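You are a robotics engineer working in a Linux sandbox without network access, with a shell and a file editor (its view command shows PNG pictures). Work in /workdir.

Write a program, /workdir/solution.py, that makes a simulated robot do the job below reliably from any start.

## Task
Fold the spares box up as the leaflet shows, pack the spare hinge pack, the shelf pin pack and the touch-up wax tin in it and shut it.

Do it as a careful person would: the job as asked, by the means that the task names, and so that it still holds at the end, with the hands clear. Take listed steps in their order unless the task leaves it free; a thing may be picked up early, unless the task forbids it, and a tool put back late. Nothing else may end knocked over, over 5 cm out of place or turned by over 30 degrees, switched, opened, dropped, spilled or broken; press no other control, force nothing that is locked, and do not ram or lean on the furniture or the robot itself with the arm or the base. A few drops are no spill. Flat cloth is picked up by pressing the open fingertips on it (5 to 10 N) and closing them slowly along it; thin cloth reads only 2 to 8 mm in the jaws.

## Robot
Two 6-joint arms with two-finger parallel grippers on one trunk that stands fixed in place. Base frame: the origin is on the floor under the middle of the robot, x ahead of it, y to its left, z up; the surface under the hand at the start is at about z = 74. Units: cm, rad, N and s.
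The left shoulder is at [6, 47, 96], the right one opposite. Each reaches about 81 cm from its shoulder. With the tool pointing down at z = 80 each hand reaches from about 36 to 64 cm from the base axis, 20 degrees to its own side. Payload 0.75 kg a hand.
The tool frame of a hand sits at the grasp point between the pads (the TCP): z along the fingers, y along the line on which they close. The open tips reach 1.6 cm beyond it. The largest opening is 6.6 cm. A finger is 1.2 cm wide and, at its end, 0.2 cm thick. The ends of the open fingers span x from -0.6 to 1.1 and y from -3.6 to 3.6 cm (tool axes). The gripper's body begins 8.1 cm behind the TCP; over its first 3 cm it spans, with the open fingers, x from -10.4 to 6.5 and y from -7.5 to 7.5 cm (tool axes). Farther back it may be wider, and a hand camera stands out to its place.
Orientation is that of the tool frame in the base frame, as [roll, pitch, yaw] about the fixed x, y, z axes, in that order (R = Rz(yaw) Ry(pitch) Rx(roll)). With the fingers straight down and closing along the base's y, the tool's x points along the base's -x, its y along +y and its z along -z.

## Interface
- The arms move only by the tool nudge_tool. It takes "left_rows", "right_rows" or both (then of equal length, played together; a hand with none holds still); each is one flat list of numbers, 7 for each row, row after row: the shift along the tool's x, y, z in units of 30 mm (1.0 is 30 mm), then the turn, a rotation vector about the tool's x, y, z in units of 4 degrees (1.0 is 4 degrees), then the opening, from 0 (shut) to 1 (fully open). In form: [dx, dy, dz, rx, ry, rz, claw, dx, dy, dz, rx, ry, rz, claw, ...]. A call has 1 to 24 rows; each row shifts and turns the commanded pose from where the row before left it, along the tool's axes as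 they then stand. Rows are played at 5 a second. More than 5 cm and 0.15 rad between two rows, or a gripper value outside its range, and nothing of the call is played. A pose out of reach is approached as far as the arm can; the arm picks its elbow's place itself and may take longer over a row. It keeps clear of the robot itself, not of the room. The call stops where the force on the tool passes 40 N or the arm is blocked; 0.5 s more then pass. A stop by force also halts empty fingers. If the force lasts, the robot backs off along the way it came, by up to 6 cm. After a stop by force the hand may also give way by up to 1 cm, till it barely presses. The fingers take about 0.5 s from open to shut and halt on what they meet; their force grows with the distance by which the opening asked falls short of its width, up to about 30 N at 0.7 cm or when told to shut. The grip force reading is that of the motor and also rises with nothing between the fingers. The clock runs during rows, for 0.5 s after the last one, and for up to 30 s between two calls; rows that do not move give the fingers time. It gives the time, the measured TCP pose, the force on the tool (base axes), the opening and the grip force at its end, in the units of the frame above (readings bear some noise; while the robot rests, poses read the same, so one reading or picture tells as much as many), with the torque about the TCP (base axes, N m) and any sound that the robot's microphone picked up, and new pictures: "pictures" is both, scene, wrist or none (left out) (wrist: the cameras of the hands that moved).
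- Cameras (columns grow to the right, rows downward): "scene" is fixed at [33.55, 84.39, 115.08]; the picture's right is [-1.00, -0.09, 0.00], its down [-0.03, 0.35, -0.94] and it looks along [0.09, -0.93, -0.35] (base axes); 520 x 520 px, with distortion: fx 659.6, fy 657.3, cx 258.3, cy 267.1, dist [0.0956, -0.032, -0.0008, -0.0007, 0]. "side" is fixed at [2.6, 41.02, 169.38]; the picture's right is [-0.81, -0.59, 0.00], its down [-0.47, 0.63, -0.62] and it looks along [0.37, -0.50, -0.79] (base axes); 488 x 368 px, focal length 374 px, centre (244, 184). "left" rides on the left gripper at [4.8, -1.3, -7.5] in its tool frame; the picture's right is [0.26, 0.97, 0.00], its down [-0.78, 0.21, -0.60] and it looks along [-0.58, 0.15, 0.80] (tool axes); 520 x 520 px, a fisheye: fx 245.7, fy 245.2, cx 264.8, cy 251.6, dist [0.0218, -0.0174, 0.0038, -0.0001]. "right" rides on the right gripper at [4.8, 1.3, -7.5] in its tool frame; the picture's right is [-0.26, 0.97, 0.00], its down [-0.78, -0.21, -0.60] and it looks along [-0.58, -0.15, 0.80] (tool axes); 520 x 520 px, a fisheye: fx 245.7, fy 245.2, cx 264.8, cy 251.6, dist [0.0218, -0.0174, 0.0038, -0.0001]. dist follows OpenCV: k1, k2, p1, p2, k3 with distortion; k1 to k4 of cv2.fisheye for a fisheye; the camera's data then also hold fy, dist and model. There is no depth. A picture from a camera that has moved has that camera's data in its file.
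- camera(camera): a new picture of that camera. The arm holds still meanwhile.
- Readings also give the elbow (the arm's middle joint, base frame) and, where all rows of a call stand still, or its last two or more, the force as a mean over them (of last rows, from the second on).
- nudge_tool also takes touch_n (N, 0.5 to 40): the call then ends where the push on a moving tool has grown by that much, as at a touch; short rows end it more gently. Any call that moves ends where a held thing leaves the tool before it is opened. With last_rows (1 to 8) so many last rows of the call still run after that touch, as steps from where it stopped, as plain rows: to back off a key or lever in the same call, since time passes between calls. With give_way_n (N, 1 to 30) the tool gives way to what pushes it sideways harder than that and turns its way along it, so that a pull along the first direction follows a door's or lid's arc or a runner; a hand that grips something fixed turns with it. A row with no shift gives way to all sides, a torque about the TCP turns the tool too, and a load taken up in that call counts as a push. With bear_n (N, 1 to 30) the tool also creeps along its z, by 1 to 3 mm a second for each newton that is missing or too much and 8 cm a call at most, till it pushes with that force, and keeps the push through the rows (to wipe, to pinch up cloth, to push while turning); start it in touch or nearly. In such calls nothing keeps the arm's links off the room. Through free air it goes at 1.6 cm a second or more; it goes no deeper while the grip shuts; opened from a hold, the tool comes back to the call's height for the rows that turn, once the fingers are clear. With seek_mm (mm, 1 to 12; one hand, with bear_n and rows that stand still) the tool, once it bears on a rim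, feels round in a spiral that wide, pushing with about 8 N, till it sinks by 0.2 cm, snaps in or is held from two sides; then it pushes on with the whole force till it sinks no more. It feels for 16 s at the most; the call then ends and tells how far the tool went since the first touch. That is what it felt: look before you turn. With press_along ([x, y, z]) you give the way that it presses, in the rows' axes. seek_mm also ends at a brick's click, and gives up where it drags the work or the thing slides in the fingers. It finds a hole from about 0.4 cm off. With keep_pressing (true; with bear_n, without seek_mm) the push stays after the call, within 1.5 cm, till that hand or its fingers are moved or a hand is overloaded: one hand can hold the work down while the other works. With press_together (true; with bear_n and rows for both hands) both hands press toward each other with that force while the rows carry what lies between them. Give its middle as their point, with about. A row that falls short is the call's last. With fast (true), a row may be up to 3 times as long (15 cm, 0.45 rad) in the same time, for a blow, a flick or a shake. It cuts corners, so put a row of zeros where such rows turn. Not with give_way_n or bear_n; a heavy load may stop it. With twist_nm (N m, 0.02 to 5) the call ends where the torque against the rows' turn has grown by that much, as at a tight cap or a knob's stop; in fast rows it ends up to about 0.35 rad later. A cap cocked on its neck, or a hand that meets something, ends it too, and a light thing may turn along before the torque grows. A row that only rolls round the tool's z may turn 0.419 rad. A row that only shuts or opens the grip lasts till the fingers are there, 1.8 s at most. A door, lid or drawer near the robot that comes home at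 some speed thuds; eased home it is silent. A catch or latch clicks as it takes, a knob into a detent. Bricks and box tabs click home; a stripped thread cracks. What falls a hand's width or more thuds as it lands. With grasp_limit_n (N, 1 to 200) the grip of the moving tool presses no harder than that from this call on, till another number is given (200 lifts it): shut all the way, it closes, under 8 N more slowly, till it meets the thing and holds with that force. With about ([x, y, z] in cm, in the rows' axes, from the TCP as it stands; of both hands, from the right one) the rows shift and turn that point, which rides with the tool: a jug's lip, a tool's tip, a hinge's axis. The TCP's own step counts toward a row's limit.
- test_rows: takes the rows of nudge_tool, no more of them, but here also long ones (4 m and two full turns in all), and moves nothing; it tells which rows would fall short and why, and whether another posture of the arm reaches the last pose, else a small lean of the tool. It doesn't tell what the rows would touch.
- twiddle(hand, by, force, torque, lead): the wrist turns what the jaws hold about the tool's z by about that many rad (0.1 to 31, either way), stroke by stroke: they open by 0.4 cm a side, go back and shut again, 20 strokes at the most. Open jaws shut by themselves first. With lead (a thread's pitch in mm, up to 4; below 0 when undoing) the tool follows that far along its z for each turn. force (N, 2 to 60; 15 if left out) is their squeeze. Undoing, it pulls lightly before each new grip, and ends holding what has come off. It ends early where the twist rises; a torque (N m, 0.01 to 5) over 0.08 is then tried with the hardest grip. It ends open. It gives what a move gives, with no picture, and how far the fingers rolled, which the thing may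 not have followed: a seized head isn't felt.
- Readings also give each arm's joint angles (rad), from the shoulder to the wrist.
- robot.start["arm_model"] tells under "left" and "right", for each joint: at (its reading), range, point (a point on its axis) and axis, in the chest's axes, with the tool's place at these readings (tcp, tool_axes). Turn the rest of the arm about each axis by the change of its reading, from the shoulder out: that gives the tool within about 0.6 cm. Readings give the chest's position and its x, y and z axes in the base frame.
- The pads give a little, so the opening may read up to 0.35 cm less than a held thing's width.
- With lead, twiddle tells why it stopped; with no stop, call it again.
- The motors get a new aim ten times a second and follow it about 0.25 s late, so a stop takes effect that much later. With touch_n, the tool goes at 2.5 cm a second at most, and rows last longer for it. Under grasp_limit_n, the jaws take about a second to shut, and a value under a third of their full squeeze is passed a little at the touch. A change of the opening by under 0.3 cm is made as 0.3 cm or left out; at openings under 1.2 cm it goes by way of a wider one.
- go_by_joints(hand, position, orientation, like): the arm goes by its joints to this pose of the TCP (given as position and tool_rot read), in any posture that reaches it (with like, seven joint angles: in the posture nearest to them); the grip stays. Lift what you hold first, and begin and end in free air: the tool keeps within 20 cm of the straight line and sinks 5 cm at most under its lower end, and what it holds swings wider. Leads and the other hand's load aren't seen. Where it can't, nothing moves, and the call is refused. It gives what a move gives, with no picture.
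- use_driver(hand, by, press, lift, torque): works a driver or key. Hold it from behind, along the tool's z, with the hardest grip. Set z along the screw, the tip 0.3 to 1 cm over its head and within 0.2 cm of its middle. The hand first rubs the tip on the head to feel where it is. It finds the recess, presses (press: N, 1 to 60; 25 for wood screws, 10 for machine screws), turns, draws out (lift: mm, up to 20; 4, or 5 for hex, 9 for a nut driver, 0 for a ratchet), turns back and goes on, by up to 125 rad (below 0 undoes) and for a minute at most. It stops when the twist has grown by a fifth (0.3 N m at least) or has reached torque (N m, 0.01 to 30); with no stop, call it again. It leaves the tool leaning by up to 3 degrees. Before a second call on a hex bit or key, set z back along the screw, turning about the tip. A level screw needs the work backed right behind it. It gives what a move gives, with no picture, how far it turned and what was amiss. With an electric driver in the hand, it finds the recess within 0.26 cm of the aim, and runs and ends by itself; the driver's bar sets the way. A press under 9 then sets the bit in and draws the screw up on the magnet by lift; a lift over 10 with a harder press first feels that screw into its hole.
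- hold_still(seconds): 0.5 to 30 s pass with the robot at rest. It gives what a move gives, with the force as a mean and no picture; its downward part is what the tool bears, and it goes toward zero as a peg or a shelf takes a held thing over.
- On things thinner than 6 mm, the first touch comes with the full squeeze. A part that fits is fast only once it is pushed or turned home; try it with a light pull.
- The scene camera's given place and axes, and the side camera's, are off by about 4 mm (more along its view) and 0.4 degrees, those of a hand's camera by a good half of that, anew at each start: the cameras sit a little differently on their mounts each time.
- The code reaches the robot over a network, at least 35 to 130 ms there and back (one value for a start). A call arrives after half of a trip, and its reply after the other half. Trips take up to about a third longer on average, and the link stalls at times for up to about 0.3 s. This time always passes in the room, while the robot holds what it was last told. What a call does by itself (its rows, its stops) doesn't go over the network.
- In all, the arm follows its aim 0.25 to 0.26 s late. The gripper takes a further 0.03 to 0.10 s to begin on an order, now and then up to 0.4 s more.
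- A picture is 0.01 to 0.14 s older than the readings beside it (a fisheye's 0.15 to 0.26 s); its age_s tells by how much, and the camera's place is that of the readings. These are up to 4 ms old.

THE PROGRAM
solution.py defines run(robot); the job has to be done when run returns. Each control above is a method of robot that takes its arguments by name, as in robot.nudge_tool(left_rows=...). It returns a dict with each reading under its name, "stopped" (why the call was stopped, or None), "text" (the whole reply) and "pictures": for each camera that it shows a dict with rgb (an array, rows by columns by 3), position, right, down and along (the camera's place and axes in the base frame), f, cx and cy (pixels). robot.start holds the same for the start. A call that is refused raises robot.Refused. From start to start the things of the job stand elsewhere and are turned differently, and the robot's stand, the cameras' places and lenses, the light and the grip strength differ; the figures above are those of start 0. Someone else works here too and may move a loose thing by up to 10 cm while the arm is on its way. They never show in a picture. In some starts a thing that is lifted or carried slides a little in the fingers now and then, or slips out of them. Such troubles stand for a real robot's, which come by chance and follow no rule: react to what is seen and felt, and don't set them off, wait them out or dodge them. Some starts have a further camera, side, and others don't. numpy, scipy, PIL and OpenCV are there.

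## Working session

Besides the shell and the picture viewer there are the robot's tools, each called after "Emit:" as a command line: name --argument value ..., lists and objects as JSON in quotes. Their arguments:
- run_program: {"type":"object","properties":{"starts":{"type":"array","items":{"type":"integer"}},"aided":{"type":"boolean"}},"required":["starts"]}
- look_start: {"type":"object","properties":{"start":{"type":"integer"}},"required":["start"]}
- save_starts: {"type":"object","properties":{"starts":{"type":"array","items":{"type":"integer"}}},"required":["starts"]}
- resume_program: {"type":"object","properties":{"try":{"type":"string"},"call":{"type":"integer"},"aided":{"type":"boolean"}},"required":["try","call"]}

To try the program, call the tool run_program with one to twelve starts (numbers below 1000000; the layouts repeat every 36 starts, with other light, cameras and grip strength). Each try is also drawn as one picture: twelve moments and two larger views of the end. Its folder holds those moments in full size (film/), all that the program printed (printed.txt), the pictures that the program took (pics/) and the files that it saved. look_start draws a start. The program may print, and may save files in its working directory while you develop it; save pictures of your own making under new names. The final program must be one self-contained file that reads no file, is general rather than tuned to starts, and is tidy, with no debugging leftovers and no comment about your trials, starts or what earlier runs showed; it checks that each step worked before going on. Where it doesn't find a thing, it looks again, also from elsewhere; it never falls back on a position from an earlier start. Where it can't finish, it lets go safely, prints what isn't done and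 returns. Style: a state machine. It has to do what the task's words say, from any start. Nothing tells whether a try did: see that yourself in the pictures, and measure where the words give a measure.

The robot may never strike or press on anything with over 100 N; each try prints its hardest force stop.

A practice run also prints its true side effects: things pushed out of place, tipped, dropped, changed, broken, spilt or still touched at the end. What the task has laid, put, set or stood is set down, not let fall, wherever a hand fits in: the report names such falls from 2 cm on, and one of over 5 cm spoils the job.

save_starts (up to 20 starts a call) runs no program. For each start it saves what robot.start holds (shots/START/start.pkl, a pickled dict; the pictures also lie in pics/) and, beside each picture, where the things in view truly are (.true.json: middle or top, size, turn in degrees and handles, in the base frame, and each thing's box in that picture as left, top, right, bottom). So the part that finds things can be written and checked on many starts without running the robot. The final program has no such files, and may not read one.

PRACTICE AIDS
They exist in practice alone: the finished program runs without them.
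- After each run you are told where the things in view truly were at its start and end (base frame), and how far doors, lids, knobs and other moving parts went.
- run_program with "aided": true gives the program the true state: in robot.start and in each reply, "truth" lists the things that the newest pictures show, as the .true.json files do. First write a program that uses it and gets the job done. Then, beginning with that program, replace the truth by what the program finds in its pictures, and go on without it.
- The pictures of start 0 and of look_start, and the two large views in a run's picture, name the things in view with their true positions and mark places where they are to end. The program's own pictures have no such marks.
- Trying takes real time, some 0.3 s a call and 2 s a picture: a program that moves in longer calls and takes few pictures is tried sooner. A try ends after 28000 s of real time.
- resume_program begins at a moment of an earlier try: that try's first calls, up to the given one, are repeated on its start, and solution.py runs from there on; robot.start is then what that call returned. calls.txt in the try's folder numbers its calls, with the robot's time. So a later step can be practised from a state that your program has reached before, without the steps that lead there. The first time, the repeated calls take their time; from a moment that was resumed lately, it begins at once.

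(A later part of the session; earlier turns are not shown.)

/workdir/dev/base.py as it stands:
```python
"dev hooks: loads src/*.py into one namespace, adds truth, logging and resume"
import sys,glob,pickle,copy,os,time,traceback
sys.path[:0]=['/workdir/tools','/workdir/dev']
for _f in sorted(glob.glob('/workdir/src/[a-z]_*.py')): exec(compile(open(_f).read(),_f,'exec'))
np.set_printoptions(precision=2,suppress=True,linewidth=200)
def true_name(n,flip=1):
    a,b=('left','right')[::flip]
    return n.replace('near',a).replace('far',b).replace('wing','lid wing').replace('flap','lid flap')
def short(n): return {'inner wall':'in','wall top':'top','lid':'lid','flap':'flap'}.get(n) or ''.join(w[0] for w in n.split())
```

```bash
cd /workdir && cat src/e_moves.py
```

```text
# ---------------------------------------------------------------------------------- moves
# Each move takes the box as last seen and a hand, and begins and ends in free air. `end` is -1 for
# the hand that works from the front wall's end of the box and 1 for the one at the lid's end.

DOUBLED = 1.7       # the front wall and the inner wall count as folded together under this thickness


def raised(pose, height):
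    """The pose with its tips at this height over the table."""
    return pose._replace(p=np.array([*pose.p[:2], TABLE + height]))


def drawn_back(pose, by):
    return pose._replace(p=pose.p - by * pose.R[:, 2])


def press(box, hand, end, v, lean, force=18., u=0., z=CARD):
    """Puts the shut fingertips on the card and keeps pressing. It ends in touch."""
    pose = box.hand(u, v, z + .6 * sin(lean), (0, -end), lean)
    pose = pose._replace(R=pose.R @ hand.easing(pose))
    hand.go(pose._replace(p=pose.p + 8 * Z))
    hand.go(pose._replace(p=pose.p + Z), step=1.5, rest=0)
    hand.go(pose, step=.3, rest=0)
    hand.bear(-force * Z)


def clamp(box, hand, end, u, v, lean):
    """Grips a standing side at its foot and keeps pressing it on the table. It ends in touch."""
    def at(height, w):
        return box.hand(9.65 * u, v, height + .6 * sin(lean), (0, -end), lean, w)

    hand.go(at(8, 4.5))
    hand.go(at(1.2, 4.5), step=1.5, rest=0)
    hand.go(at(.8, 4.5), at(.8, 0), grasp_limit_n=200)
    hand.go(at(CARD, 0), step=.3, rest=0)
    hand.bear(-16 * Z)


def let_go(hand):
    """Ends a press or a clamp."""
    hand.bear(0 * Z)
    if hand.width > .1:
        hand.grip(3)
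    hand.shift(9 * Z, step=1.5, rest=0)


def waypoints(box, place):
    far = max(np.linalg.norm((place - box.place)[:2]) / 1.2, abs(place[2] - box.place[2]) / 3, 1)
    return [box.moved(box.place + t * (place - box.place)) for t in span(0, 1, 1 / far)]


def drag(box, hand, place, end, v, lean):
    """Shifts the box under the fingertips; this can't turn it."""
    press(box, hand, end, v, lean, 10)
    way = np.array([*(place - box.place)[:2], 0])
    hand.load = -10 * Z + 5 * unit(way)
    hand.shift(way + .4 * unit(way), step=.7, rest=2)
    hand.settle(unit(way), .25)
    hand.relax()
    hand.bear(0 * Z)
    hand.shift(9 * Z, step=1.5, rest=0)


def slide(box, hand, place, u, v, camera, lean):
    """Takes a standing wall by its faces and slides the box to a place."""
    hand.go(box.hand(u, v, 9, camera, lean, 4.5))
    hand.go(box.hand(u, v, 3, camera, lean, 4.5), step=1.2, rest=0)
    hand.grip(0, rest=2, grasp_limit_n=200)
    hand.play([stop.hand(u, v, 3, camera, lean) for stop in waypoints(box, place)], rest=2)
    hand.grip(3.5)
    hand.shift(6 * Z, step=1.5, rest=0)


def prise(box, hand, name, camera, along, dip, top):
    """Pins the card beside a crease with one finger, and prises the panel up with the other.

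    Rolled back by `dip` degrees, the hand has one tip on the card and the other on the table;
    from there it rolls on to `top`. The jaws close only a little, in case the card slips out.
    Near its shoulder the arm is stiffer, and is asked for less.
    """
    cut, rest = Section(box, name, camera, along), box[name]
    edge = cut.length * cos(rest) + CARD / 2 * sin(rest)
    above = cut.hand(cut.at(1.5, 8), 0, OPEN)
    hand.go(above)
    hand.go(*(cut.hand(cut.at(edge + .55, z), -6, OPEN, 1) for z in (8, 1.5)), step=1.2, rest=0)
    hand.go(cut.hand(cut.at(edge + .55, .7), -6, OPEN, 1), step=.4)
    hand.settle(cut.out, .2)
    hand.go(*(cut.hand(cut.at(edge + x, z), -6, OPEN, 1) for x, z in ((.55, -.1), (-.2, 0))), step=.25, rest=2)
    pivot = cut.at((hand.pose.p - cut.origin) @ cut.out - OPEN / 2, .2)
    hand.relax()
    hand.load = -np.interp(np.linalg.norm((pivot - hand.shoulder)[:2]), (25, 35, 46), (14, 22, 28)) * Z
    pinch = [cut.hand(pivot, roll, OPEN - .1, -1)._replace(w=w) for roll, w in
             ((-dip, 6.2), (-dip, 6.2), (.4 - dip, 5.8), (.9 - dip, 5.8), (0, 5.4), (2, 5.4))]
    hand.play([cut.hand(pivot, -dip, OPEN, -1)] * 5 + pinch, rest=0, grasp_limit_n=10)
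    w = hand.width
    least = w - .5 - top / 24
    hand.play([cut.hand(pivot + .15 * sin(roll) * Z, roll, w, -1)._replace(w=least) for roll in span(2, top, 4.2)])
    if hand.width > least + .2 and hand.squeeze > 1.5:
        hand.play([cut.hand(pivot, roll, w, -1)._replace(w=hand.width - .6) for roll in span(top, .36 * top, 6)],
                  rest=0)
        hand.relax()
        hand.play([hand.aim] * 2 + [hand.aim._replace(w=OPEN)] * 2, rest=0)
    hand.relax()
    hand.shift(2 * Z, step=.6, rest=0)
    hand.go(above, step=1.5, rest=0)


def fold_over(box, hand, name, camera, along, lean, top, dwell):
    """Leads a raised panel over with one pad, far past upright, since the card springs back."""
    cut, rest, w = Section(box, name, camera, along), box[name], 6.5
    R, radius = box.hand(0, 0, 0, camera, lean).R, cut.length - 1.3

    def at(angle, clear=0.):
        x, z = radius * cos(angle), CARD / 2 + radius * sin(angle) - CARD / 2 * cos(angle)
        if angle <= 90:
            x = cut.length * cos(angle)
            z = max(.7, cut.length * sin(angle) - np.interp(angle, (30, 90), (2, 1.2)))
        return Pose(cut.at(x + CARD / 2 * sin(angle) + clear - w / 2, z), R, w)

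    hand.go(raised(at(rest, .9), 8))
    hand.go(at(rest, .9), step=1.2, rest=0)
    hand.go(at(rest), step=.4, rest=0)
    hand.play([at(angle) for angle in span(rest, 95, 5)], rest=0)
    hand.load = 5 * cut.way(205)
    hand.play([at(angle) for angle in span(95, top - 12, 5)], rest=0)
    hand.load = 4 * cut.way(top + 90)
    hand.play([at(angle) for angle in span(top - 12, top, 3)], rest=2)
    hand.settle(cut.way(top + 90), .15, 0)
    hand.wait(dwell)
    hand.relax()
    hand.play([at(angle) for angle in span(top, min(75, top - 70), 7)], rest=0)
    hand.go(raised(hand.aim, 8), rest=0)


def sweep_ear(box, hand, name, lean, top):
    """Sweeps an ear of a standing side into the box with the back of the shut fingers."""
    u, v = np.sign(PANELS[name].crease[:2])

    def at(angle):
        clear = 1.15 * abs(cos(angle)) + 1.2 * abs(sin(angle)) + CARD / 2
        return box.hand(u * (9.65 - 3.8 * sin(angle) + clear * cos(angle)),
                        v * (8.32 + 3.8 * cos(angle) + clear * sin(angle)), 3.3, (0, -v), lean)

    angle = box[name] - 20
    hand.go(raised(at(angle), 8))
    hand.go(at(angle), step=1.2, rest=0)
    for goal in (max(100, angle + 10), top):
        hand.load = 3 * box.way(-u * cos(goal - 15), -v * sin(goal - 15))
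        hand.play([at(a) for a in span(angle, goal, 6)])
        angle = goal
    hand.wait(15)
    hand.relax()
    hand.play([at(a) for a in span(top, 60, 8)], rest=0)
    hand.go(raised(hand.aim, 8), rest=0)


def wall_section(box):
    """The front wall's crease, its points at a radius and angle, and where the inner wall ends."""
    cut = Section(box, "front wall", (-1, 0))
    _, v, z = box.local(box.folded(np.array([[0, -19.55, CARD / 2]])))[0]
    return cut, lambda radius, angle: cut.at(0, CARD / 2) + radius * cut.way(angle), (-8.65 - v, z)


def lift_front_wall(box, hand):
    """Takes the raised inner wall by its faces and swings the front wall up by it."""
    cut, arc, _ = wall_section(box)

    def at(angle, w, clear=0.):
        slope = np.interp(angle, (0, 75), (50, 100))
        return cut.hand(arc(6, angle) + (3.1 + clear) * cut.way(slope), slope - 90, w)

    hand.go(at(0, OPEN, 6))
    hand.go(at(0, OPEN), step=.8, rest=0)
    hand.go(at(0, 0), rest=4, grasp_limit_n=200)
    hand.play([at(angle, 0) for angle in span(0, 75, 4)])
    hand.wait(2)
    hand.play([at(angle, 0) for angle in span(75, 40, 5)], rest=0)
    hand.go(at(40, 5), at(40, 5, 4), step=1., rest=0)


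def break_wall_top(box, hand, radius=4.8):
    """Grips the wall just past its stiff top crease and rolls the wrist; tells whether the crease gave."""
    cut, arc, (x, z) = wall_section(box)
    slowly = dict(step=.7, angle=4, rest=0, grasp_limit_n=200)
    hand.go(cut.hand(cut.at(x + .1, z + 2), -20, 5))
    hand.go(*(cut.hand(arc(radius, a), roll, w) for a, roll, w in
              ((43, -20, 4), (44, -20, 2), (48, -20, 0), (48, -19, 0))), **slowly)
    hand.go(cut.hand(arc(max(radius, 4.9), 36), 0), cut.hand(arc(5, 25), 20), **slowly)
    hand.load = -3 * Z
    hand.go(cut.hand(arc(5.1, 17), 35), cut.hand(arc(5.1, 15), 48), **slowly)
    hand.wait(8)
    given = np.linalg.norm(hand.aim.p - hand.pose.p) < 2
    hand.relax()
    hand.go(cut.hand(arc(5.3, 26), 15), cut.hand(arc(5.5, 28), 15, 5), **slowly)
    hand.go(cut.hand(cut.at(7.2, 2.2), 0, OPEN, 1), cut.hand(cut.at(7.2, 10), 0, OPEN, 1), step=1., rest=0)
    return given


def roll_wall_over(box, hand):
    """Leads the front wall up with the outer finger and the inner wall down with the inner one.

    The inner wall's end has to scrape over the floor, so a weak grip is helped by jiggling.
    Gives the thickness to which the walls were squeezed.
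    """
    cut, arc, _ = wall_section(box)
    slowly = dict(step=.7, angle=4, rest=0, grasp_limit_n=200)

    def lead(angle):
        return cut.hand(arc(4.7, angle) + CARD / 2 * cut.way(angle - 90),
                        np.interp(angle, (30, 85), (-25, -40)), OPEN, 1)

    first = max(25, box["front wall"] - 15)
    if first == 25:
        hand.go(cut.hand(cut.at(7.2, 10), 0, OPEN, 1))
        hand.go(cut.hand(cut.at(7.2, 2.2), 0, OPEN, 1), cut.hand(cut.at(6, 1.8), -25, OPEN, 1), **slowly)
    else:
        hand.go(drawn_back(lead(first), 8))
    hand.go(*map(lead, np.linspace(first, 88, 5)), **slowly)
    for x, z, roll, w, less, load in ((.2, 4.8, -40, 4.2, 0, 0), (.14, 4.8, -20, 3.8, 0, 0),
                                      (.14, 4.6, 0, 3.4, .1, 2), (.2, 2.5, 0, 3, 0, 2), (.2, .75, 0, 3, 0, 0)):
        hand.load = -load * Z
        hand.go(cut.hand(cut.at(x, z), roll, w, 1)._replace(w=w - less), **slowly)
    hand.settle(Z, .2, -.4)
    for w, less in ((2.4, .3), (1, 1)):
        hand.go(cut.hand(cut.at(.14, .75), 0, w, 1)._replace(w=w - less), **slowly)
    hand.grip(0, rest=3)
    for _ in range(8):
        if hand.width > 1:
            hand.go(raised(hand.aim, 1.7), hand.aim, step=.3, rest=2)
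    thickness = hand.width
    hand.grip(2.5 if thickness < DOUBLED else OPEN, rest=2)
    hand.relax()
    hand.shift(8 * Z, step=1., rest=0)
    return thickness


def lock_wall(box, hand, height, roll):
    """Squeezes the doubled wall and rocks it, so that its tabs click into their slots."""
    cut = Section(box, "front wall", (-1, 0))
    hand.go(cut.hand(cut.at(-.35, 9), 0, 5))
    hand.go(cut.hand(cut.at(-.35, height), 0, 5), step=1., rest=0)
    hand.play([hand.aim._replace(w=w) for w in (3, 2, 1.3, .7, 0)], rest=3, grasp_limit_n=200)
    hand.go(cut.hand(hand.aim.p, roll), angle=2, rest=2)
    hand.go(cut.hand(hand.aim.p, 0), angle=2)
    hand.grip(3)
    hand.shift(7 * Z, step=1.2, rest=0)


def lid_section(box):
    """The back wall's crease, and where the lid ends as a radius and an angle about it."""
    _, v, z = box.local(box.folded(np.array([[0, 30.2, CARD / 2]])))[0] - (0, 8.65, CARD / 2)
    return Section(box, "back wall", (-1, 0)), np.hypot(v, z), np.degrees(np.arctan2(z, v))


def on_flap_faces(cut, radius, angle, slope, w=0., out=2.2):
    """The jaws across the flap, which leaves the lid's end (at a radius and angle) at a slope."""
    return cut.hand(cut.at(0, CARD / 2) + radius * cut.way(angle) + out * cut.way(slope), slope - 90, w)


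def take_flap(box, hand, slope):
    """Grips the flap by its faces. It ends in touch."""
    def at(w, out):
        return on_flap_faces(*lid_section(box), slope, w, out)

    hand.go(at(OPEN, 9))
    hand.go(at(OPEN, 3.1), step=.8)
    hand.go(at(1.5, 3.1), rest=3, grasp_limit_n=200)
    hand.go(at(1.5, 2.2), step=.4)
    hand.grip(0, rest=3)


def raise_back_wall(box, hand):
    """Stands the back wall and the lid up, then lays them back so that the lid can be worked."""
    cut, first = lid_section(box)[0], max(50, box["flap"])
    take_flap(box, hand, first)
    arc = [on_flap_faces(cut, 21.62, angle, np.interp(angle, (0, 92), (first, 80)))
           for angle in np.linspace(0, 92, 32)]
    hand.play(arc, rest=2)
    hand.wait(2)
    hand.play(arc[::-1])
    hand.wait(15)
    hand.go(*(on_flap_faces(cut, 21.62, 0, first, 3, out) for out in (2.2, 8)), step=1., rest=0)


def crease_lid(box, hand):
    """Lifts the lid off the pinned back wall, so that it stays far enough up to get under it."""
    cut, rest, flap = Section(box, "lid", (-1, 0)), box["lid"], box["flap"]
    take_flap(box, hand, rest + flap)

    def at(angle, w=0., out=2.2):
        return on_flap_faces(cut, 16.32, angle, min(angle + flap, 112), w, out)

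    hand.play([at(angle) for angle in span(rest, 58, 3)])
    hand.wait(8)
    hand.play([at(angle) for angle in span(58, 25, 4)])
    hand.go(at(25, 5), at(25, 5, 8), rest=0)


def stand_lid_up(box, hand):
    """Gets under the lid's end and swings it upright."""
    cut, radius, rest = lid_section(box)
    x, z = max(radius * cos(rest), 17), np.clip(radius * sin(rest) - 2.5, .45, 4)
    lean, first, reach = min(62, 46 + 5 * z), np.degrees(np.arctan2(z, x - 1)), np.hypot(z, x - 1)

    def at(angle):
        r = np.interp(angle, (first, first + 12, 65), (reach, reach - 2, 14))
        return cut.hand(cut.at(0, CARD / 2) + r * cut.way(angle) + .2 * cut.way(angle - 90),
                        -np.interp(angle, (first, first + 12, 50, 90), (lean, 66, 66, 50)))

    hand.go(cut.hand(cut.at(x + 3.5, z + 10), -lean))
    hand.go(cut.hand(cut.at(x + 3.5, z), -lean), cut.hand(cut.at(x - 1, z), -lean), step=1.2)
    hand.play([at(angle) for angle in span(first, 89, 3)], rest=2)


def astride_fold(box, gap):
    """Open jaws on the fold between back wall and lid, with the lid `gap` degrees from shut.

    The upper finger brings the lid down, and the back wall up with it. The lower one passes the
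    fold well outside, then closes in to keep the back wall upright.
    """
    cut = lid_section(box)[0]
    fold = cut.at(0, CARD / 2) + 5.3 * cut.way(min(90, 123 - gap))
    lean = np.interp(gap, (0, 10, 20, 36, 50), (30, 32, 36.5, 46, 42))
    return cut.hand(fold + 5 * cut.way(180 - gap) + CARD / 2 * cut.way(90 - gap), -lean,
                    np.interp(gap, (28, 36), (5.95, 6.5)), -1)


def lid_gap(box):
    """By how many degrees the lid is short of level."""
    return 180 - box["back wall"] - box["lid"]


def bring_lid_over(box, hand, gap):
    """Brings the lid over till it is `gap` degrees from shut. It ends in touch."""
    astride = astride_fold(box, 68)
    stand_lid_up(box, hand)
    hand.go(Pose(astride.p - OPEN / 2 * lid_section(box)[0].way(-42), astride.R, 0), astride, step=1.)
    hand.play([astride_fold(box, g) for g in span(68, gap, 2.5)], rest=3)


def on_flap(box, gap, flap, radius):
    """Shut fingers with their upper corner on the flap, at a radius from its crease."""
    cut = lid_section(box)[0]
    p = cut.at(0, 5.44) + 16.32 * cut.way(180 - gap) + radius * cut.way(180 - gap + flap)
    p = p + CARD / 2 * cut.way(90 - gap + flap) - box.way(0, .4, .4)
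    return box.hand(*box.local(p), (0, 1), 45)


def press_home(box, hand, deeper=0.):
    """Presses the lid's end down flush with the walls, and holds it there till the creases take it."""
    def at(z):
        return box.hand(0, -5.8, z + .6 * sin(30), (0, 1), 30)

    hand.go(at(14))
    hand.go(at(9), step=1.5, rest=0)
    hand.go(at(5.45 - deeper), step=.4)
    hand.settle(Z, .15)
    hand.wait(20)
    hand.relax()
    hand.go(at(14), step=1.2, rest=0)


def tuck_reach(box, hand):
    """The poses that the hand at the front needs for tucking the flap in."""
    hand.go(*(on_flap(box, *pose) for pose in ((28, 20, 4), (26, 108, 3.1), (10, 108, 1.6))))
```

```bash
cd /workdir && cat src/a_arm.py && cat dev/drv.py dev/paper.py
```

```text
import copy
import itertools
import re
from collections import Counter, namedtuple
from contextlib import contextmanager, suppress

import cv2
import numpy as np
from scipy.ndimage import map_coordinates, maximum_filter1d
from scipy.optimize import least_squares
from scipy.spatial import cKDTree
from scipy.spatial.transform import Rotation

X, Y, Z = np.eye(3)


class Fault(Exception):
    """A step has not gone as planned."""


def unit(v):
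    return np.asarray(v, float) / np.linalg.norm(v)


def cos(degrees):
    return np.cos(np.radians(degrees))


def sin(degrees):
    return np.sin(np.radians(degrees))


def turn(vector):
    """The rotation matrix of a rotation vector (rad)."""
    return cv2.Rodrigues(np.asarray(vector, float))[0]


def spin(axis, degrees):
    return turn(np.radians(degrees) * np.asarray(axis))


def turn_of(matrix):
    return Rotation.from_matrix(matrix).as_rotvec()


def span(first, last, step):
    """Even steps of at most `step` after `first`, up to and with `last`."""
    count = max(1, int(np.ceil(abs(last - first) / step)))
    return np.linspace(first, last, count + 1)[1:]


# ---------------------------------------------------------------------------------- arms

TIP = 1.6           # from the TCP to the fingertips
OPEN = 6.6          # widest opening
REACH = 59.         # from shoulder to wrist, with the elbow still well bent
JOINTS = [0, 1, 3, 4, 5, 6]
SOFTNESS = np.array([.003, .002, .003, .008, .008, .01])    # rad per N m
STICTION = np.array([.002, .014, .008, .003, .003, .005])   # rad by which a joint trails

# p: the point between the fingertips, R: the tool's axes, w: the opening
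Pose = namedtuple("Pose", "p R w")


def axes(fingers, camera):
    """Tool axes from the way the fingers point and the side that the camera is on."""
    z = unit(fingers)
    x = unit(camera - z * (z @ camera))
    return np.column_stack([x, np.cross(z, x), z])


def between(start, end, t):
    return Pose(start.p + t * (end.p - start.p), start.R @ turn(t * turn_of(start.R.T @ end.R)),
                start.w + t * (end.w - start.w))


def strides(start, end, step, angle):
    """How many rows of at most `step` cm and `angle` degrees lie between two poses."""
    twist = np.degrees(np.linalg.norm(turn_of(start.R.T @ end.R)))
    return max(1, int(np.ceil(max(np.linalg.norm(end.p - start.p) / step, twist / angle) - 1e-6)))


def glide(start, poses, step=2.5, angle=6.):
    """Straight legs through the poses."""
    rows = []
    for end in poses:
        count = strides(start, end, step, angle)
        rows += [between(start, end, (k + 1) / count) for k in range(count)]
        start = end
    return rows


def subdivide(tracks, step, angle):
    """Tracks of poses that are played together, less their first pose, in rows no longer than this."""
    legs = list(zip(*(zip(track, track[1:]) for track in tracks)))
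    counts = [max(strides(*leg, step, angle) for leg in together) for together in legs]
    return [[between(*together[k], (i + 1) / count) for together, count in zip(legs, counts)
             for i in range(count)] for k in range(len(tracks))]


class Arm:
    """Kinematics of one arm, and the commands that make up for its sag and friction."""

    def __init__(self, name, reading):
        model = reading["arm_model"][name]
        points = np.array(model["point"])[JOINTS] + reading["chest position"]
        hinges = np.array(model["axis"])[JOINTS]
        up = np.sign(hinges[0, 2])
        self.name = name
        self.signs = np.array([up, 1, 1, up, 1, up])
        self.limits = np.array(model["range"])[JOINTS]
        self.shoulder = points[1]
        tcp = np.array(model["tcp"]) + reading["chest position"]
        self.upper = np.linalg.norm(points[2] - points[1])
        self.fore = np.linalg.norm(points[4] - points[2])
        self.hand = np.linalg.norm(tcp - points[4]) + TIP
        rise = points[2] - points[1]
        self.crank = np.arctan2(rise @ np.cross(hinges[1], Z), rise[2]) - model["at"][1]
        self.offset = np.zeros(6)       # true joint angles less those that are read
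        self.stand = np.zeros(3)        # how far the arm truly stands from where it is said to
        self.heading = np.zeros(6)      # the way each joint last moved
        self.load = np.zeros(3)         # the force that the hand is to exert
        self.borne = np.zeros(3)        # the force that it has been exerting
        self.trim = np.zeros(3)         # added to the aim where the hand has been found to lag
        self.read(reading)
        self.command = self.reported
        self.aim = self.pose
        self.meant = self.angles        # the joint angles last aimed at

    def read(self, reading):
        self.angles = np.array(reading[self.name + "_joint angles"])[JOINTS] * self.signs
        self.width = reading[self.name + "_grip_width"]
        self.squeeze = reading[self.name + "_grip_force"]
        R = Rotation.from_euler("xyz", reading[self.name + "_tool_rot"]).as_matrix()
        self.reported = Pose(reading[self.name + "_position"] + TIP * R[:, 2], R, self.width)

    @property
    def pose(self):
        """Where the hand truly is."""
        return Pose(*self.forward(self.angles + self.offset)[:2], self.width)

    def forward(self, q):
        """Fingertip point, tool axes, and a point and the axis of every joint."""
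        frames = [np.eye(3)]
        for axis, angle in zip((Z, Y, Y, Z, Y, Z), q):
            frames.append(frames[-1] @ turn(axis * angle))
        shoulder = self.shoulder + self.stand
        elbow = shoulder + frames[2] @ turn(Y * self.crank)[:, 2] * self.upper
        wrist = elbow + frames[3][:, 2] * self.fore
        points = np.array([shoulder, shoulder, elbow, wrist, wrist, wrist])
        hinges = np.array([f[:, k] for f, k in zip(frames, (2, 1, 1, 2, 1, 2))])
        return wrist + frames[6][:, 2] * self.hand, frames[6], points, hinges

    def inverse(self, pose, margin=.02):
        """Joint angles for a pose, elbow up, or None where it is out of reach."""
        x, y, z = pose.p - self.hand * pose.R[:, 2] - self.shoulder - self.stand
        reach = np.sqrt(x * x + y * y + z * z)
        if not 20 < reach < self.upper + self.fore - .3:
            return None
        slant = np.arctan2(np.hypot(x, y), z)
        excess = (self.upper ** 2 - self.fore ** 2) / reach
        upper = slant - np.arccos((reach + excess) / (2 * self.upper)) - self.crank
        fore = slant + np.arccos((reach - excess) / (2 * self.fore))
        waist = np.arctan2(y, x)
        R = (turn(Z * waist) @ turn(Y * fore)).T @ pose.R
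        q = np.array([waist, upper, fore - upper, np.arctan2(R[1, 2], R[0, 2]),
                      np.arccos(np.clip(R[2, 2], -1, 1)), np.arctan2(R[2, 1], -R[2, 0])])
        read = (q - self.offset) * self.signs
        inside = (read > self.limits[:, 0] + margin) & (read < self.limits[:, 1] - margin)
        return q if inside.all() else None

    def solve(self, pose):
        q = self.inverse(pose)
        if q is None:
            raise Fault(f"the {self.name} hand can't reach {np.round(pose.p, 1)}")
        return q

    def easing(self, pose):
        """The turn about the fingers that keeps the wrist's roll well off its stop at a pose."""
        q = self.inverse(pose, -.2)
        return np.eye(3) if q is None else turn((np.clip(q[5], -2.82, 2.82) - q[5]) * Z)

    def reckoned(self, pose):
        """Where the robot takes the hand to be at a pose; it always allows for open jaws."""
        q = self.inverse(pose)
        if q is None:
            return pose._replace(w=OPEN)
        tip, R = self.forward(q - self.offset)[:2]
        return Pose(tip - self.stand, R, OPEN)

    def sag(self, q, force):
        """How far the joints give under the arm's weight and a force that the hand exerts."""
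        tip, R, points, hinges = self.forward(q)
        elbow, wrist = points[2], points[3]
        weights = ((1, .8, self.shoulder + .7 * (elbow - self.shoulder)),
                   (2, .32, elbow + (wrist - elbow) / 3),
                   (3, .41, wrist + (elbow - wrist) / 6),
                   (4, .12, wrist + 5 * R[:, 2]),
                   (5, .7, tip - 14.1 * R[:, 2] - R[:, 0]))
        moment = np.cross(tip - points, -force)
        for last, mass, centre in weights:
            moment[:last + 1] += np.cross(centre - points[:last + 1], -9.81 * mass * Z)
        return SOFTNESS * (moment * hinges).sum(1) / 100

    def commands(self, path):
        """For each pose of the path, the command that brings the hand there."""
        angles = [self.solve(pose._replace(p=pose.p + self.trim)) for pose in path]
        result = []
        for k, (pose, q) in enumerate(zip(path, angles)):
            self.heading = np.clip(self.heading + (q - self.meant) / .002, -1, 1)
            self.meant = q
            force = self.borne + (self.load - self.borne) * min(1, (k + 1) / 3)
            asked = q - self.offset - self.sag(q, force) + STICTION * self.heading
            tip, R = self.forward(asked)[:2]
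            result.append(Pose(tip - self.stand, R, pose.w))
        self.borne = self.load
        return result

    def rows(self, commands):
        """The commands as the flat list that nudge_tool takes."""
        numbers, last = [], self.command
        for pose in commands:
            shift = (pose.p - TIP * pose.R[:, 2]) - (last.p - TIP * last.R[:, 2])
            numbers += [*(last.R.T @ shift / 3), *(np.degrees(turn_of(last.R.T @ pose.R)) / 4),
                        np.clip(pose.w / OPEN, 0, 1)]
            last = pose
        return [float(n) for n in numbers]

    def sweep(self, start, end):
        """A straight path on which the joints turn evenly."""
        first, last = self.inverse(start), self.solve(end)
        if first is None:
            first = self.angles + self.offset
        count = max(np.abs(last - first).max() / .08, np.linalg.norm(end.p - start.p) / 2.6, 1)
        path = []
        for t in span(0, 1, 1 / count):
            tip, R = self.forward(first + t * (last - first))[:2]
            pose = Pose(start.p + t * (end.p - start.p), R, start.w + t * (end.w - start.w))
            path.append(pose._replace(p=tip) if self.inverse(pose) is None else pose)
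        return path


class Hand(Arm):
    """An arm on the rig, with the simple motions that the steps are made of."""

    def __init__(self, rig, name):
        super().__init__(name, rig.robot.start)
        self.rig = rig

    def anchor(self):
        """Sends the hand to where it is, short of full stretch, after which its commanded pose is known."""
        pose, reading = self.reported, self.rig.reading
        wrist = pose.p - self.hand * pose.R[:, 2] - self.shoulder
        pull = max(0, np.linalg.norm(wrist) - REACH - .5) * unit(wrist)
        self.rig.call("go_by_joints", hand=self.name, position=(reading[self.name + "_position"] - pull).tolist(),
                      orientation=reading[self.name + "_tool_rot"], like=reading[self.name + "_joint angles"])
        self.command, self.aim = pose._replace(p=pose.p - pull), self.pose._replace(w=self.aim.w)

    def play(self, path, **options):
        self.rig.play({self: path}, **options)

    def go(self, *poses, step=2.5, angle=6., **options):
        self.play(glide(self.aim, poses, step, angle), **options)

    def shift(self, by, **options):
        self.go(self.aim._replace(p=self.aim.p + by), **options)

    def grip(self, width, **options):
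        self.play([self.aim._replace(w=width)], **options)

    def bear(self, force):
        """Makes the hand exert this force where it is."""
        self.load = force
        self.play([self.aim] * 3, rest=0)

    def relax(self):
        self.load = self.trim = np.zeros(3)

    def settle(self, ways, within=.12, least=-.8):
        """Trims the aim till the hand is where it is meant to be, along the given ways."""
        ways = np.atleast_2d(ways)
        for _ in range(3):
            lag = np.clip(ways @ (self.aim.p - self.pose.p), least, .8)
            if np.linalg.norm(lag) < within:
                return
            self.trim = self.trim + lag @ ways
            self.play([self.aim])

    def wait(self, seconds):
        if seconds:
            self.rig.call("hold_still", seconds=seconds)


class Ghost(Hand):
    """Stands in for a hand to find out through which poses a move would take it."""

    def __init__(self, hand):
        self.shoulder, self.easing = hand.shoulder, hand.easing
        self.poses, self.pushes = [], []    # the latter lie as far beyond as it takes to exert the load
        self.aim, self.load, self.width, self.squeeze = None, np.zeros(3), 5., 10.

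    @property
    def pose(self):
        return self.aim

    def play(self, path, **options):
        self.poses += path
        self.pushes += [pose._replace(p=pose.p + self.load / 8) for pose in path]
        self.aim = path[-1]

    def go(self, *poses, **options):
        self.play(list(poses))

    def settle(self, ways, within=0, least=0):
        pass

    def wait(self, seconds):
        pass


class Rig:
    """Plays paths on the robot and keeps the arms' readings."""

    def __init__(self, robot):
        self.robot, self.reading = robot, robot.start
        self.hands = [Hand(self, name) for name in ("left", "right")]
        self.clicks = 0

    def call(self, control, **arguments):
        try:
            reply = getattr(self.robot, control)(**arguments)
        except self.robot.Refused as refusal:
            raise Fault(str(refusal)) from refusal
        self.take(reply)
        return reply

    def take(self, reply):
        self.reading = reply
        for hand in self.hands:
            hand.read(reply)
        self.clicks += "".join(re.findall("heard:.*", reply["text"])).count("click")

    def play(self, paths, rest=1, carrying=False, **options):
        """Plays a path for each of one or both arms, then `rest` rows at their ends.

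        Card that slides out of the jaws ends a call; unless `carrying`, the paths then go on.
        """
        arms, length = list(paths), max(map(len, paths.values())) + rest
        aims = subdivide([[arm.aim] + path + path[-1:] * (length - len(path))
                          for arm, path in paths.items()], 3, 6.7)
        for arm, path in zip(arms, aims):
            for pose in path:
                arm.solve(pose)
        tracks = subdivide([[arm.command] + arm.commands(path) for arm, path in zip(arms, aims)]
                           + [[arm.aim] + path for arm, path in zip(arms, aims)], 4.6, 8.3)
        commands, aims = dict(zip(arms, tracks)), dict(zip(arms, tracks[len(arms):]))
        first = 0
        while first < len(tracks[0]):
            end = min(first + 24, len(tracks[0]))
            rows = {arm.name + "_rows": arm.rows(commands[arm][first:end]) for arm in arms}
            reply = self.call("nudge_tool", **rows, **options)
            for arm in arms:
                arm.command, arm.aim = commands[arm][end - 1], aims[arm][end - 1]
            trouble = reply["stopped"] or "out of reach" in reply["text"] and "a hand fell short"
            if trouble:
                slid = re.search(r"row (\d+).*left the tool", trouble)
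                for arm in paths:
                    arm.command = arm.reported._replace(w=arm.aim.w)
                if slid and not carrying:
                    end = first + int(slid[1]) - 1
                else:
                    for arm in paths:
                        arm.aim = arm.pose._replace(w=arm.aim.w)
                        arm.load = arm.borne = arm.trim = np.zeros(3)
                    raise Fault(trouble)
            first = end
"dev driver: runs the job with truth printed beside the estimates"
from base import *
import base
LOUD=False
def trace(*a):
    if LOUD: print(*a)
    with open('trace.txt','a') as f: print(*a,file=f)
class Spy:
    def __init__(s,robot): s.robot=robot;s.start=robot.start;s.Refused=robot.Refused;s.n=0;s.pics=0;s.T={};s.log=[];s.note(robot.start);s.time=robot.start['time_s']
    def note(s,r):
        s.fresh=set()
        for t in r.get('truth') or []: n=t['name'].replace('spares box ','');s.T[n]=t;s.fresh.add(n)
    def __getattr__(s,name):
        f=getattr(s.robot,name)
        def call(**kw):
            if s.log and 'arms' in s.log[-1] and hasattr(base,'JOB'):
                for h in base.JOB.rig.hands: s.log[-1]['arms'][h.name].update(aim=h.aim,command=h.command)
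            r=f(**kw);s.n+=1;s.note(r);s.time=r.get('time_s',s.time)
            s.log.append(dict(kind=name,time=s.time,T=dict(s.T),r={k:v for k,v in r.items() if k not in('pictures','truth')}));return r
        return call
class Dev(Job):
    quiet=False
    def say(s,*a):
        trace(f'#{s.rig.robot.n}',*a)
    def versus(s,names=None):
        spy=s.rig.robot;box=s.box;out=[]
        for n in CREASES:
            t=spy.T.get(true_name(n,box.flip));e=box[n]
            if t is None: 
                if n in (names or ()):out.append(f'{short(n)}={e:.0f}')
            elif n in (names or ()) or (names is None and abs(t['now'])>1.5) or (abs(e-t['now'])>8 and true_name(n,box.flip) in spy.fresh and s.tracker.doubt(n)<4):
                out.append(f"{short(n)}={e:.0f}/{t['now']:.0f}"+('' if true_name(n,box.flip) in spy.fresh else '?'))
        t=spy.T.get('spares box')
        return ' '.join(out)+' @%.1f,%.1f,%.0f'%tuple(box.place)+(' e%.1f,%.1f,%.0f'%(box.place[0]-t['centre'][0],box.place[1]-t['centre'][1],(box.place[2]-t['yaw']+90)%180-90) if t else '')
    def look(s,hand,*names,**k):
        n=s.npics
        try: return Job.look(s,hand,*names,**k)
        finally: s.say('  look',hand.name[0],f'{s.npics-n}p q{s.tracker.quality:.2f}',s.versus(names))
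    npics=0
    def picture(s,hand):
        s.npics+=1;v=Job.picture(s,hand);spy=s.rig.robot
        spy.log[-1]['pic']=dict(hand=hand.name,joints=hand.angles,width=hand.width,mean=s.tracker.mean.copy(),spread=s.tracker.spread.copy(),flip=s.tracker.flip,tones=v.tones);return v
    def perform(s,act):
        s.say(act.move.__name__,act.hand.name[0],*[np.round(d,1) if not isinstance(d,str) else d for d in act.details[:1 if act.move in(prise,slide,drag) else 0]]);return Job.perform(s,act)
    def step(s):
        state=s.state
        def spied():
            try: return state()
            except Fault as e:
                s.say('FAULT',str(e)[:150],[f'{x.name}:{x.lineno}' for x in traceback.extract_tb(e.__traceback__)[1:]]);raise
        class W:
            __name__=state.__name__
            def __call__(w): s.state=state;return spied()
        s.state=W();Job.step(s)
    def put_aside(s,item): s.say('aside',item.name);Job.put_aside(s,item)
    def sight(s,item,view,within=.15):
        r=Job.sight(s,item,view,within);t=s.rig.robot.T.get(item.name)
        s.say('  sight',item.name.split()[-2],'%.2f'%item.error,*([item.centre[:2]-t['centre'][:2],round((item.yaw-t['yaw']+90)%180-90)] if t and item.centre is not None else []),'' if item.lying==item.size else item.lying);return r
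    def snapshot(s):
        spy=s.rig.robot;d=dict(s.__dict__);d['state']=s.state.__name__;d['failed']=None;d['faults']=Counter();s.rig.robot=None;s.rig.reading={k:v for k,v in s.rig.reading.items() if k not in('pictures','truth')}
        d['views']={h:copy.copy(v) for h,v in s.views.items()}
        for v in d['views'].values(): v.colour=v.card=v.whiteness=None
        pickle.dump(d,open(f'snap_{spy.n:04d}_{d["state"]}.pkl','wb'));s.rig.robot=spy
def drive(robot,FROM=None,until=None,cls=Dev):
    global LOUD
    spy=Spy(robot);LOUD=robot.start['time_s']>0
    if robot.start['time_s']>0:
        j=cls.__new__(cls);f=sorted(glob.glob(f'/workdir/runs/{FROM[0]}*/snap_{FROM[1]:04d}_*.pkl'))[0];j.__dict__.update(pickle.load(open(f,'rb')));j.rig.robot=spy;j.state=getattr(j,FROM[2] if len(FROM)>2 and FROM[2] else j.state);spy.n=FROM[1];j.failed=None;j.faults=Counter()
    else: j=cls(spy)
    base.JOB=j
    try:
        while j.state and j.state.__name__!=until:
            name=j.state.__name__;t=time.time();trace(f'== {name} #{spy.n} t={spy.time:.0f}',j.versus() if j.edge else '')
            if j.edge and name not in('recover','give_up'):j.snapshot()
            j.step()
        if j.state:j.snapshot()
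        trace('END',j.versus(),spy.n,j.npics);print('END',spy.n,j.npics,'gap %.0f'%lid_gap(j.box))
    except Exception as e: print('EXC',repr(e)[:200],[f'{x.name}:{x.lineno}' for x in traceback.extract_tb(e.__traceback__)[1:]])
    finally: pickle.dump(spy.log,open('log.pkl','wb'))
    return j
def resume(robot,run,call,cls=Dev):
    spy=Spy(robot);j=cls.__new__(cls);f=glob.glob(f'/workdir/runs/{run}*/snap_{call:04d}_*.pkl')[0];j.__dict__.update(pickle.load(open(f,'rb')));j.rig.robot=spy;j.state=getattr(j,j.state);spy.n=call;j.failed=None;j.faults=Counter()
    base.JOB=j;return j
def tru(name):
    j=base.JOB;t=j.rig.robot.T.get(true_name(name,j.box.flip));return t['now'] if t else np.nan
def force(hand):
    return np.array([e for e in base.JOB.rig.robot.log if hand.name+'_force' in e['r']][-1]['r'][hand.name+'_force'])
_take=Rig.take
def take(s,reply):
    _take(s,reply)
    if hasattr(s.robot,'log'): s.robot.log[-1]['arms']={h.name:dict(aim=h.aim,pose=h.pose,command=h.command,reported=h.reported,load=h.load,trim=h.trim,q=h.angles,offset=h.offset,stand=h.stand,heading=h.heading,meant=h.meant) for h in s.hands}
Rig.take=take
_stays=Item.stays
def stays(s,view):
    r=_stays(s,view)
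    if not r: trace('  stays? no',s.name)
    return r
Item.stays=stays
def short(n):
    return {'far wing':'fW','near wing':'nW','flap':'flap','lid':'lid','inner wall':'in','wall top':'top'}.get(n) or ''.join(w[0] for w in n.split())
def resume_any(robot,run,call):
    "from any logged call: the last snapshot, with the arms and the tracker from the log"
    d=glob.glob(f'/workdir/runs/{run}*')[0];snap=max(int(os.path.basename(f).split('_')[1]) for f in glob.glob(d+'/snap_*.pkl') if int(os.path.basename(f).split('_')[1])<=call)
    j=resume(robot,run,snap);j.rig.robot.n=call;L=pickle.load(open(d+'/log.pkl','rb'));n0=int(re.search(r'#(\d+)',open(d+'/trace.txt').read())[1]);L=L[:call-n0]
    p=[e for e in L if 'pic' in e][-1]['pic'];j.tracker.adopt(p['mean'].copy(),p['spread'].copy())
    e=[e for e in L if 'arms' in e][-1]
    for h in j.rig.hands:
        for k,v in e['arms'][h.name].items():
            if k not in('q','pose'): setattr(h,k,v)
        h.borne=h.load
    _take(j.rig,robot.start);return j
def st(tag,hand,*names): isinstance(hand,Ghost) or print(tag,'/'.join('%.0f'%tru(n) for n in names),'z%.1f w%.1f %.0fN'%(hand.pose.p[2]-TABLE,hand.width,hand.squeeze),force(hand).round())
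"paper run from a snapshot: perfect tracking, the box does what is expected. python3 dev/paper.py RUNDIR [call] [until]"
import sys;sys.path[:0]=['/workdir/dev']
from drv import *
import drv,base
drv.trace=print
class Fake:
    Refused=RuntimeError;n=0;T={};fresh=set();time=0;rows=0
    def hold_still(s,seconds): s.time+=seconds;s.n+=1
    def __init__(s): s.log=[{}]
def play(s,paths,rest=1,carrying=False,**o):
    n=max(map(len,paths.values()))+rest;s.robot.n+=(n+23)//24;s.robot.time+=n*.2+.7*((n+23)//24)
    for arm,path in paths.items():
        full=glide(arm.aim,path,3,6.7)
        for p in full:
            q=arm.solve(p)
            pts=hand_points([p])
            for k,sol in enumerate(JOB.solids):
                g=sol.gap(pts)[0]
                if g<0: JOB.warn(f'hits solid {k} {g:.1f}')
            if pts[:,2].min()<TABLE-.7: JOB.warn('under table %.1f'%pts[:,2].min())
            if JOB.other(arm) not in paths:
                d=cKDTree(hand_points([JOB.other(arm).pose])).query(pts)[0].min()
                if d<1.5: JOB.warn(f'hands {d:.1f}')
        arm.angles=q-arm.offset;arm.aim=path[-1];arm.width=path[-1].w if path[-1].w>0 else min(arm.width,JOB.held)
        if 'grasp_limit_n' in o and o['grasp_limit_n']==10: arm.width=5.6;arm.squeeze=8
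Rig.play=play;Rig.take=lambda s,r:None
def see(s,view,reach=0):
    s.quality=1;s.forget(ANGLES,1);s.forget(PLACE,.1);return True
Tracker.see=see;Item.stays=lambda s,v:True
class Paper(Dev):
    held=0.;warned=None
    def warn(s,m):
        k=(s.doing,m.split()[:-1])
        if k!=s.warned: print('   !!',s.doing,m)
        s.warned=k
    def picture(s,hand):
        s.npics+=1;hand.play([hand.aim],rest=2);s.rig.robot.n+=1;v=s.views[hand].imagined(hand.aim);return v
    def look(s,hand,*names,**k): return Job.look(s,hand,*names,**k)
    def perform(s,act):
        s.doing=act.move.__name__;t=time.time()
        if VERB or act.move in(slide,drag):s.say(act.move.__name__,act.hand.name[0],*[np.round(d,1) if not isinstance(d,str) else d for d in act.details[:3]])
        Job.perform(s,act);s.doing='after '+s.doing
        if act.move is lock_wall:s.rig.clicks+=2
        return .8
    def sight(s,item,view,within=.15): item.error=.1;return True
    def pick(s,item,hand):
        s.held=item.lying[1];s.doing='pick';Job.pick(s,item,hand);s.held=0;R=hand.aim.R
        if R[2,2]>-.999: print('   grasp',item.name,np.round(item.centre[:2]),'lean %.0f roll %.0f'%(np.degrees(np.arcsin(R[2,0])),np.degrees(np.arcsin(R[2,1]))))
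    def carry(s,item,hand,goal): s.held=item.lying[1];s.doing='carry';Job.carry(s,item,hand,goal);s.held=0
    def snapshot(s):pass
    def in_box(s,item,view): return True
VERB='-v' in sys.argv;args=[a for a in sys.argv[1:] if a!='-v']
def paper(d,call=None,until=None):
    global JOB
    f=sorted(glob.glob(f'/workdir/runs/{d}*/snap_{int(call):04d}_*.pkl' if call else f'/workdir/runs/{d}*/snap_*.pkl'))[0]
    j=JOB=Paper.__new__(Paper);j.__dict__.update(pickle.load(open(f,'rb')));j.rig.robot=Fake();j.state=getattr(j,j.state);j.doing='';t0=time.time()
    print(f[14:],np.round(j.box.place,1))
    try:
        while j.state and j.state.__name__!=until:
            name=j.state.__name__;t=time.time();j.state=j.state()
            if VERB:print('==',name,'done #%d t=%.0f cpu %.1f'%(j.rig.robot.n,j.rig.robot.time,time.time()-t))
    except Fault as e: print('   FAULT in',name,e,[f'{x.name}:{x.lineno}' for x in traceback.extract_tb(e.__traceback__)[1:]])
    print('   end #%d t=%.0f pics %d cpu %.0f'%(j.rig.robot.n,j.rig.robot.time,j.npics,time.time()-t0),np.round(j.box.place,1));return j
if __name__=='__main__': paper(*args)
```

```bash
cd /workdir && cat src/d_room.py && ls runs/109_start132 && cat runs/109_start132/printed.txt | tail -30
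```

```text
# ---------------------------------------------------------------------------------- the room

STILL = np.zeros((1, 3))


class Solid:
    """A convex obstacle: what lies behind all of its faces, each given by a normal and a point."""

    def __init__(self, *faces):
        self.normals = np.array([normal for normal, _ in faces])
        self.offsets = np.array([normal @ point for normal, point in faces])

    def gap(self, points, shifts=STILL):
        """The least distance of the points, for each shift of them."""
        inside = (self.normals @ points.T).astype(np.float32)[:, None]
        moved = (shifts @ self.normals.T - self.offsets).astype(np.float32).T[..., None]
        return (inside + moved).max(0).min(1, initial=99)


PLATFORM = Solid((X, 17 * X), (Z, 83.3 * Z), (-Z, 78.3 * Z))      # on which the arms stand

# corners of the gripper's rail, wrist, fisheye and camera mount, in tool axes from the tips
BODY = np.array([(x, y, -up) for xs, ys, ups in (
    ((-2.3, 2.3), (-7.5, -3.7, 3.7, 7.5), (9.1, 11.4)), ((-3.5, 3.5), (-4, 4), (15, 22)),
    ((6.5,), (-3, 3), (8.2, 12)), ((-5, -11), (-3, 3), (12.6, 16.6)))
    for x in xs for y in ys for up in ups])
NOTHING = np.zeros((0, 3))


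def hand_points(poses, cargo=NOTHING):
    return np.vstack([pose.p + np.vstack([finger(pose.w), finger(pose.w) * (1, -1, 1), BODY, cargo]) @ pose.R.T
                      for pose in poses])


def table_evidence(views, box, points):
    """How white (1) or wooden (-1) these points look on the whole, leaving the box aside."""
    total = count = 0
    for view in views:
        value = view.read(view.whiteness, view.project(points), order=0)
        value *= np.isinf(box.hits(view.eye, points).max(0))
        total, count = total + value, count + (value != 0)
    return total / np.maximum(count, 1)


def find_table_edge(views, box):
    """What lies short of the table's near edge, as an obstacle to anything that needs the table."""
    points = np.array([(x, y, TABLE) for x in np.arange(12, 40, .5) for y in np.arange(-40, 41, 2.)])
    white = table_evidence(views, box, points)
    white[SHAPE.label(box.local(points)) >= 0] = -1
    ways = [spin(Z, yaw) @ X for yaw in np.arange(-24, 25, 1.5)]
    _, way, x = max(((np.sum(white[(points - x * X) @ way < 0]), way, x)
                     for way in ways for x in np.arange(6, 38, .5)), key=lambda edge: edge[0])
    return Solid((way, x * X))


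def find_leaflet(views, box):
    """The leaflet, which stands like an easel behind the box, from its white lower border."""
    across = np.linspace(-20, 20, 21)
    inside = [(h * .4, s, h) for s in across for h in (.4, 1.)] + \
             [(h * .4, s, h) for s in (-20.3, 20.3) for h in range(2, 12)]
    outside = [(d, s, 0) for s in across for d in (-.5, -1.5)] + \
              [(h * .4, s, h) for s in (-22.5, 22.5) for h in np.arange(.5, 5.5, .5)]
    points = np.array(inside + outside)
    signs = np.repeat([1, -1], [len(inside), len(outside)])
    images = []
    for view in views:
        blank = np.zeros(view.blind.shape, np.uint8)
        for k, panel in enumerate(PANELS.values()):
            corners = np.column_stack([panel.outline, 0 * panel.outline[:, 0]])
            cv2.fillPoly(blank, [view.project(corners @ box.turns[k].T + box.shifts[k]).astype(np.int32)], 1)
        images.append(np.where(cv2.dilate(blank, np.ones((5, 5))), -1, view.whiteness))
    best = np.array([64., 0, 0])
    for reach, steps in (((22, 30, 32), (1.5, 3, 4)), ((1.5, 3, 4), (.3, .6, .8))):
        xs, ys, yaws = (np.arange(c - r, c + r + .01, s) for c, r, s in zip(best, reach, steps))
        feet = np.array([(x, y, TABLE) for x in xs for y in ys])
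        scores = np.array([sum(view.read(image, view.project(feet[:, None] + points @ spin(Z, yaw).T), order=0)
                               for view, image in zip(views, images)) @ signs for yaw in yaws])
        yaw, foot = np.unravel_index(scores.argmax(), scores.shape)
        best = np.array([*feet[foot, :2], yaws[yaw]])
    if scores.max() < .3 * len(points) * len(views):
        return None
    foot, (back, along, _) = np.array([*best[:2], TABLE]), spin(Z, best[2]).T
    return Solid((Z * sin(19) - back * cos(19), foot), (along, foot + 21.5 * along),
                 (-along, foot - 21.5 * along), (back, foot + 20 * back), (Z, foot + 27 * Z))


class Item:
    """A thing to be packed: its looks, its place in the box and where it was last seen."""

    def __init__(self, name, size, berth, tint):
        self.name, self.size, self.berth, self.tint = name, size, berth, tint
        self.round = size[0] == size[1]
        self.centre, self.yaw, self.lying, self.error = None, 0., size, np.inf

    def corners(self, centre, yaw, lying, lowest=0.):
        """The corners of the item, standing on `centre` with this length, width and height."""
        plan = [(x, y) for x in (-1, 1) for y in (-1, 1)]
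        if self.round:
            plan = [(cos(a), sin(a)) for a in range(0, 360, 20)]
        points = np.array([(x / 2, y / 2, z) for x, y in plan for z in (lowest, 1)])
        return centre + (points * lying) @ spin(Z, yaw).T

    def points(self):
        return self.corners(self.centre, self.yaw, self.lying)

    def solid(self):
        length, width, _ = spin(Z, self.yaw).T * np.array(self.lying)[:, None] / 2
        return Solid((Z, self.centre + self.lying[2] * Z),
                     *((unit(way), self.centre + way) for way in (length, -length, width, -width)))

    def outlines(self, view):
        """The convex outlines (pixels) of the patches of the item's colour."""
        shades = np.log(view.colour + .03).transpose(2, 0, 1)
        mask = (self.tint(*shades) & (view.hidden == 0)).astype(np.uint8)
        mask = cv2.morphologyEx(mask, cv2.MORPH_CLOSE, np.ones((5, 5)))
        patches = cv2.findContours(mask, cv2.RETR_EXTERNAL, cv2.CHAIN_APPROX_SIMPLE)[0]
        hulls = sorted(map(cv2.convexHull, patches), key=cv2.contourArea)[-3:]
        return [hull[:, 0].astype(float) for hull in hulls if cv2.contourArea(hull) > 60]

    def sighting(self, view):
        """The best fit of the item's shape to a patch: error (cm), centre, yaw and how it lies.

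        Blur shrinks a patch a little all round, and glare or a finger may take a corner off it.
        """
        ways = np.array([(cos(a), sin(a)) for a in range(0, 360, 15)]).T
        length, width, height = self.size
        shapes = [(self.size, 0, 0), (self.size, 1, 0)] if self.round else \
            [(self.size, 0, 0), ((length, height, width), 0, .05), ((width, height, length), 0, .05)]
        best = np.inf, None, 0, None
        for outline in self.outlines(view):
            flat = view.on_plane(outline, TABLE + height)
            middle, (a, b), yaw = cv2.minAreaRect(flat[:, :2].astype(np.float32))
            if not (12 < middle[0] < 90 and abs(middle[1]) < 75 and max(a, b) < 2.5 * length):
                continue
            scale = np.linalg.norm(view.eye - flat.mean(0)) / view.focus[0]
            for lying, lowest, odds in shapes:
                def excess(place):
                    corners = self.corners(np.array([*place[:2], TABLE]), place[2], lying, lowest)
                    pixels = (view.project(corners) @ ways).max(0) - (outline @ ways).max(0)
                    return scale * (pixels - np.clip(np.median(pixels), 0, 3))

                def misfit(place):
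                    gaps = excess(place)
                    return np.minimum(gaps, .2 * np.arctan(gaps / .2))

                for start in (yaw, yaw + 90)[:1 if self.round else 2]:
                    fit = least_squares(misfit, [*middle, start], x_scale=[1, 1, 10], max_nfev=20)
                    gaps = np.sort(excess(fit.x))
                    error = np.sqrt(np.mean(gaps[:18] ** 2)) + .02 * gaps[-1] + odds
                    if error < best[0]:
                        best = error, np.array([*fit.x[:2], TABLE]), fit.x[2], lying
        return best

    def stays(self, view):
        """Whether the picture shows the item's top where it was last seen."""
        top = view.project(self.corners(self.centre, self.yaw, np.subtract(self.lying, (1.8, 1.8, 0)), 1))
        return any(all(cv2.pointPolygonTest(outline.astype(np.float32), tuple(pixel), False) > 0 for pixel in top)
                   for outline in self.outlines(view))

    def spot(self, view):
        """Notes the item's place if the picture shows it better than the pictures before."""
        sighting = self.sighting(view)
        if sighting[0] < min(self.error, .9):
            self.error, self.centre, self.yaw, self.lying = sighting


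def is_blue(red, green, blue):
    return (red < green - .12) & (blue > green + .12)


def is_red(red, green, blue):
    return red > green + .42


def is_green(red, green, blue):
    return (red + blue < 2 * green - .17) & (np.abs(red - blue) < .2) & (green > -1.7)


def items():
    return [Item("spare hinge pack", (9.5, 5., 2.4), (3.6, 0), is_blue),
            Item("shelf pin pack", (6., 4.2, 2.2), (-3.8, -3.4), is_red),
            Item("touch-up wax tin", (4.8, 4.8, 2.4), (-3.8, 3.7), is_green)]
calls.txt
film
film.png
log.pkl
pics
printed.txt
snap_0079_sides.pkl
snap_0238_crease_inner_wall.pkl
snap_0255_ears.pkl
snap_0431_front_wall.pkl
snap_0513_back_wall.pkl
snap_0554_lid_flaps.pkl
snap_0779_pack.pkl
snap_0809_pack.pkl
snap_0843_pack.pkl
snap_0874_pack.pkl
snap_0910_pack.pkl
snap_0941_pack.pkl
solution.py
trace.txt
pack: no free way for the right hand to [41. -8. 75.]
pack: no free way for the right hand to [41. -8. 75.]
pack: no free way for the right hand to [41. -8. 75.]
pack: no free way for the right hand to [41. -8. 75.]
pack: no free way for the right hand to [41. -8. 75.]
pack: no free way for the right hand to [ 60. -30.  84.]
Not done: pack, lift lid, shut, tuck, check
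END 951 143 gap 176
```

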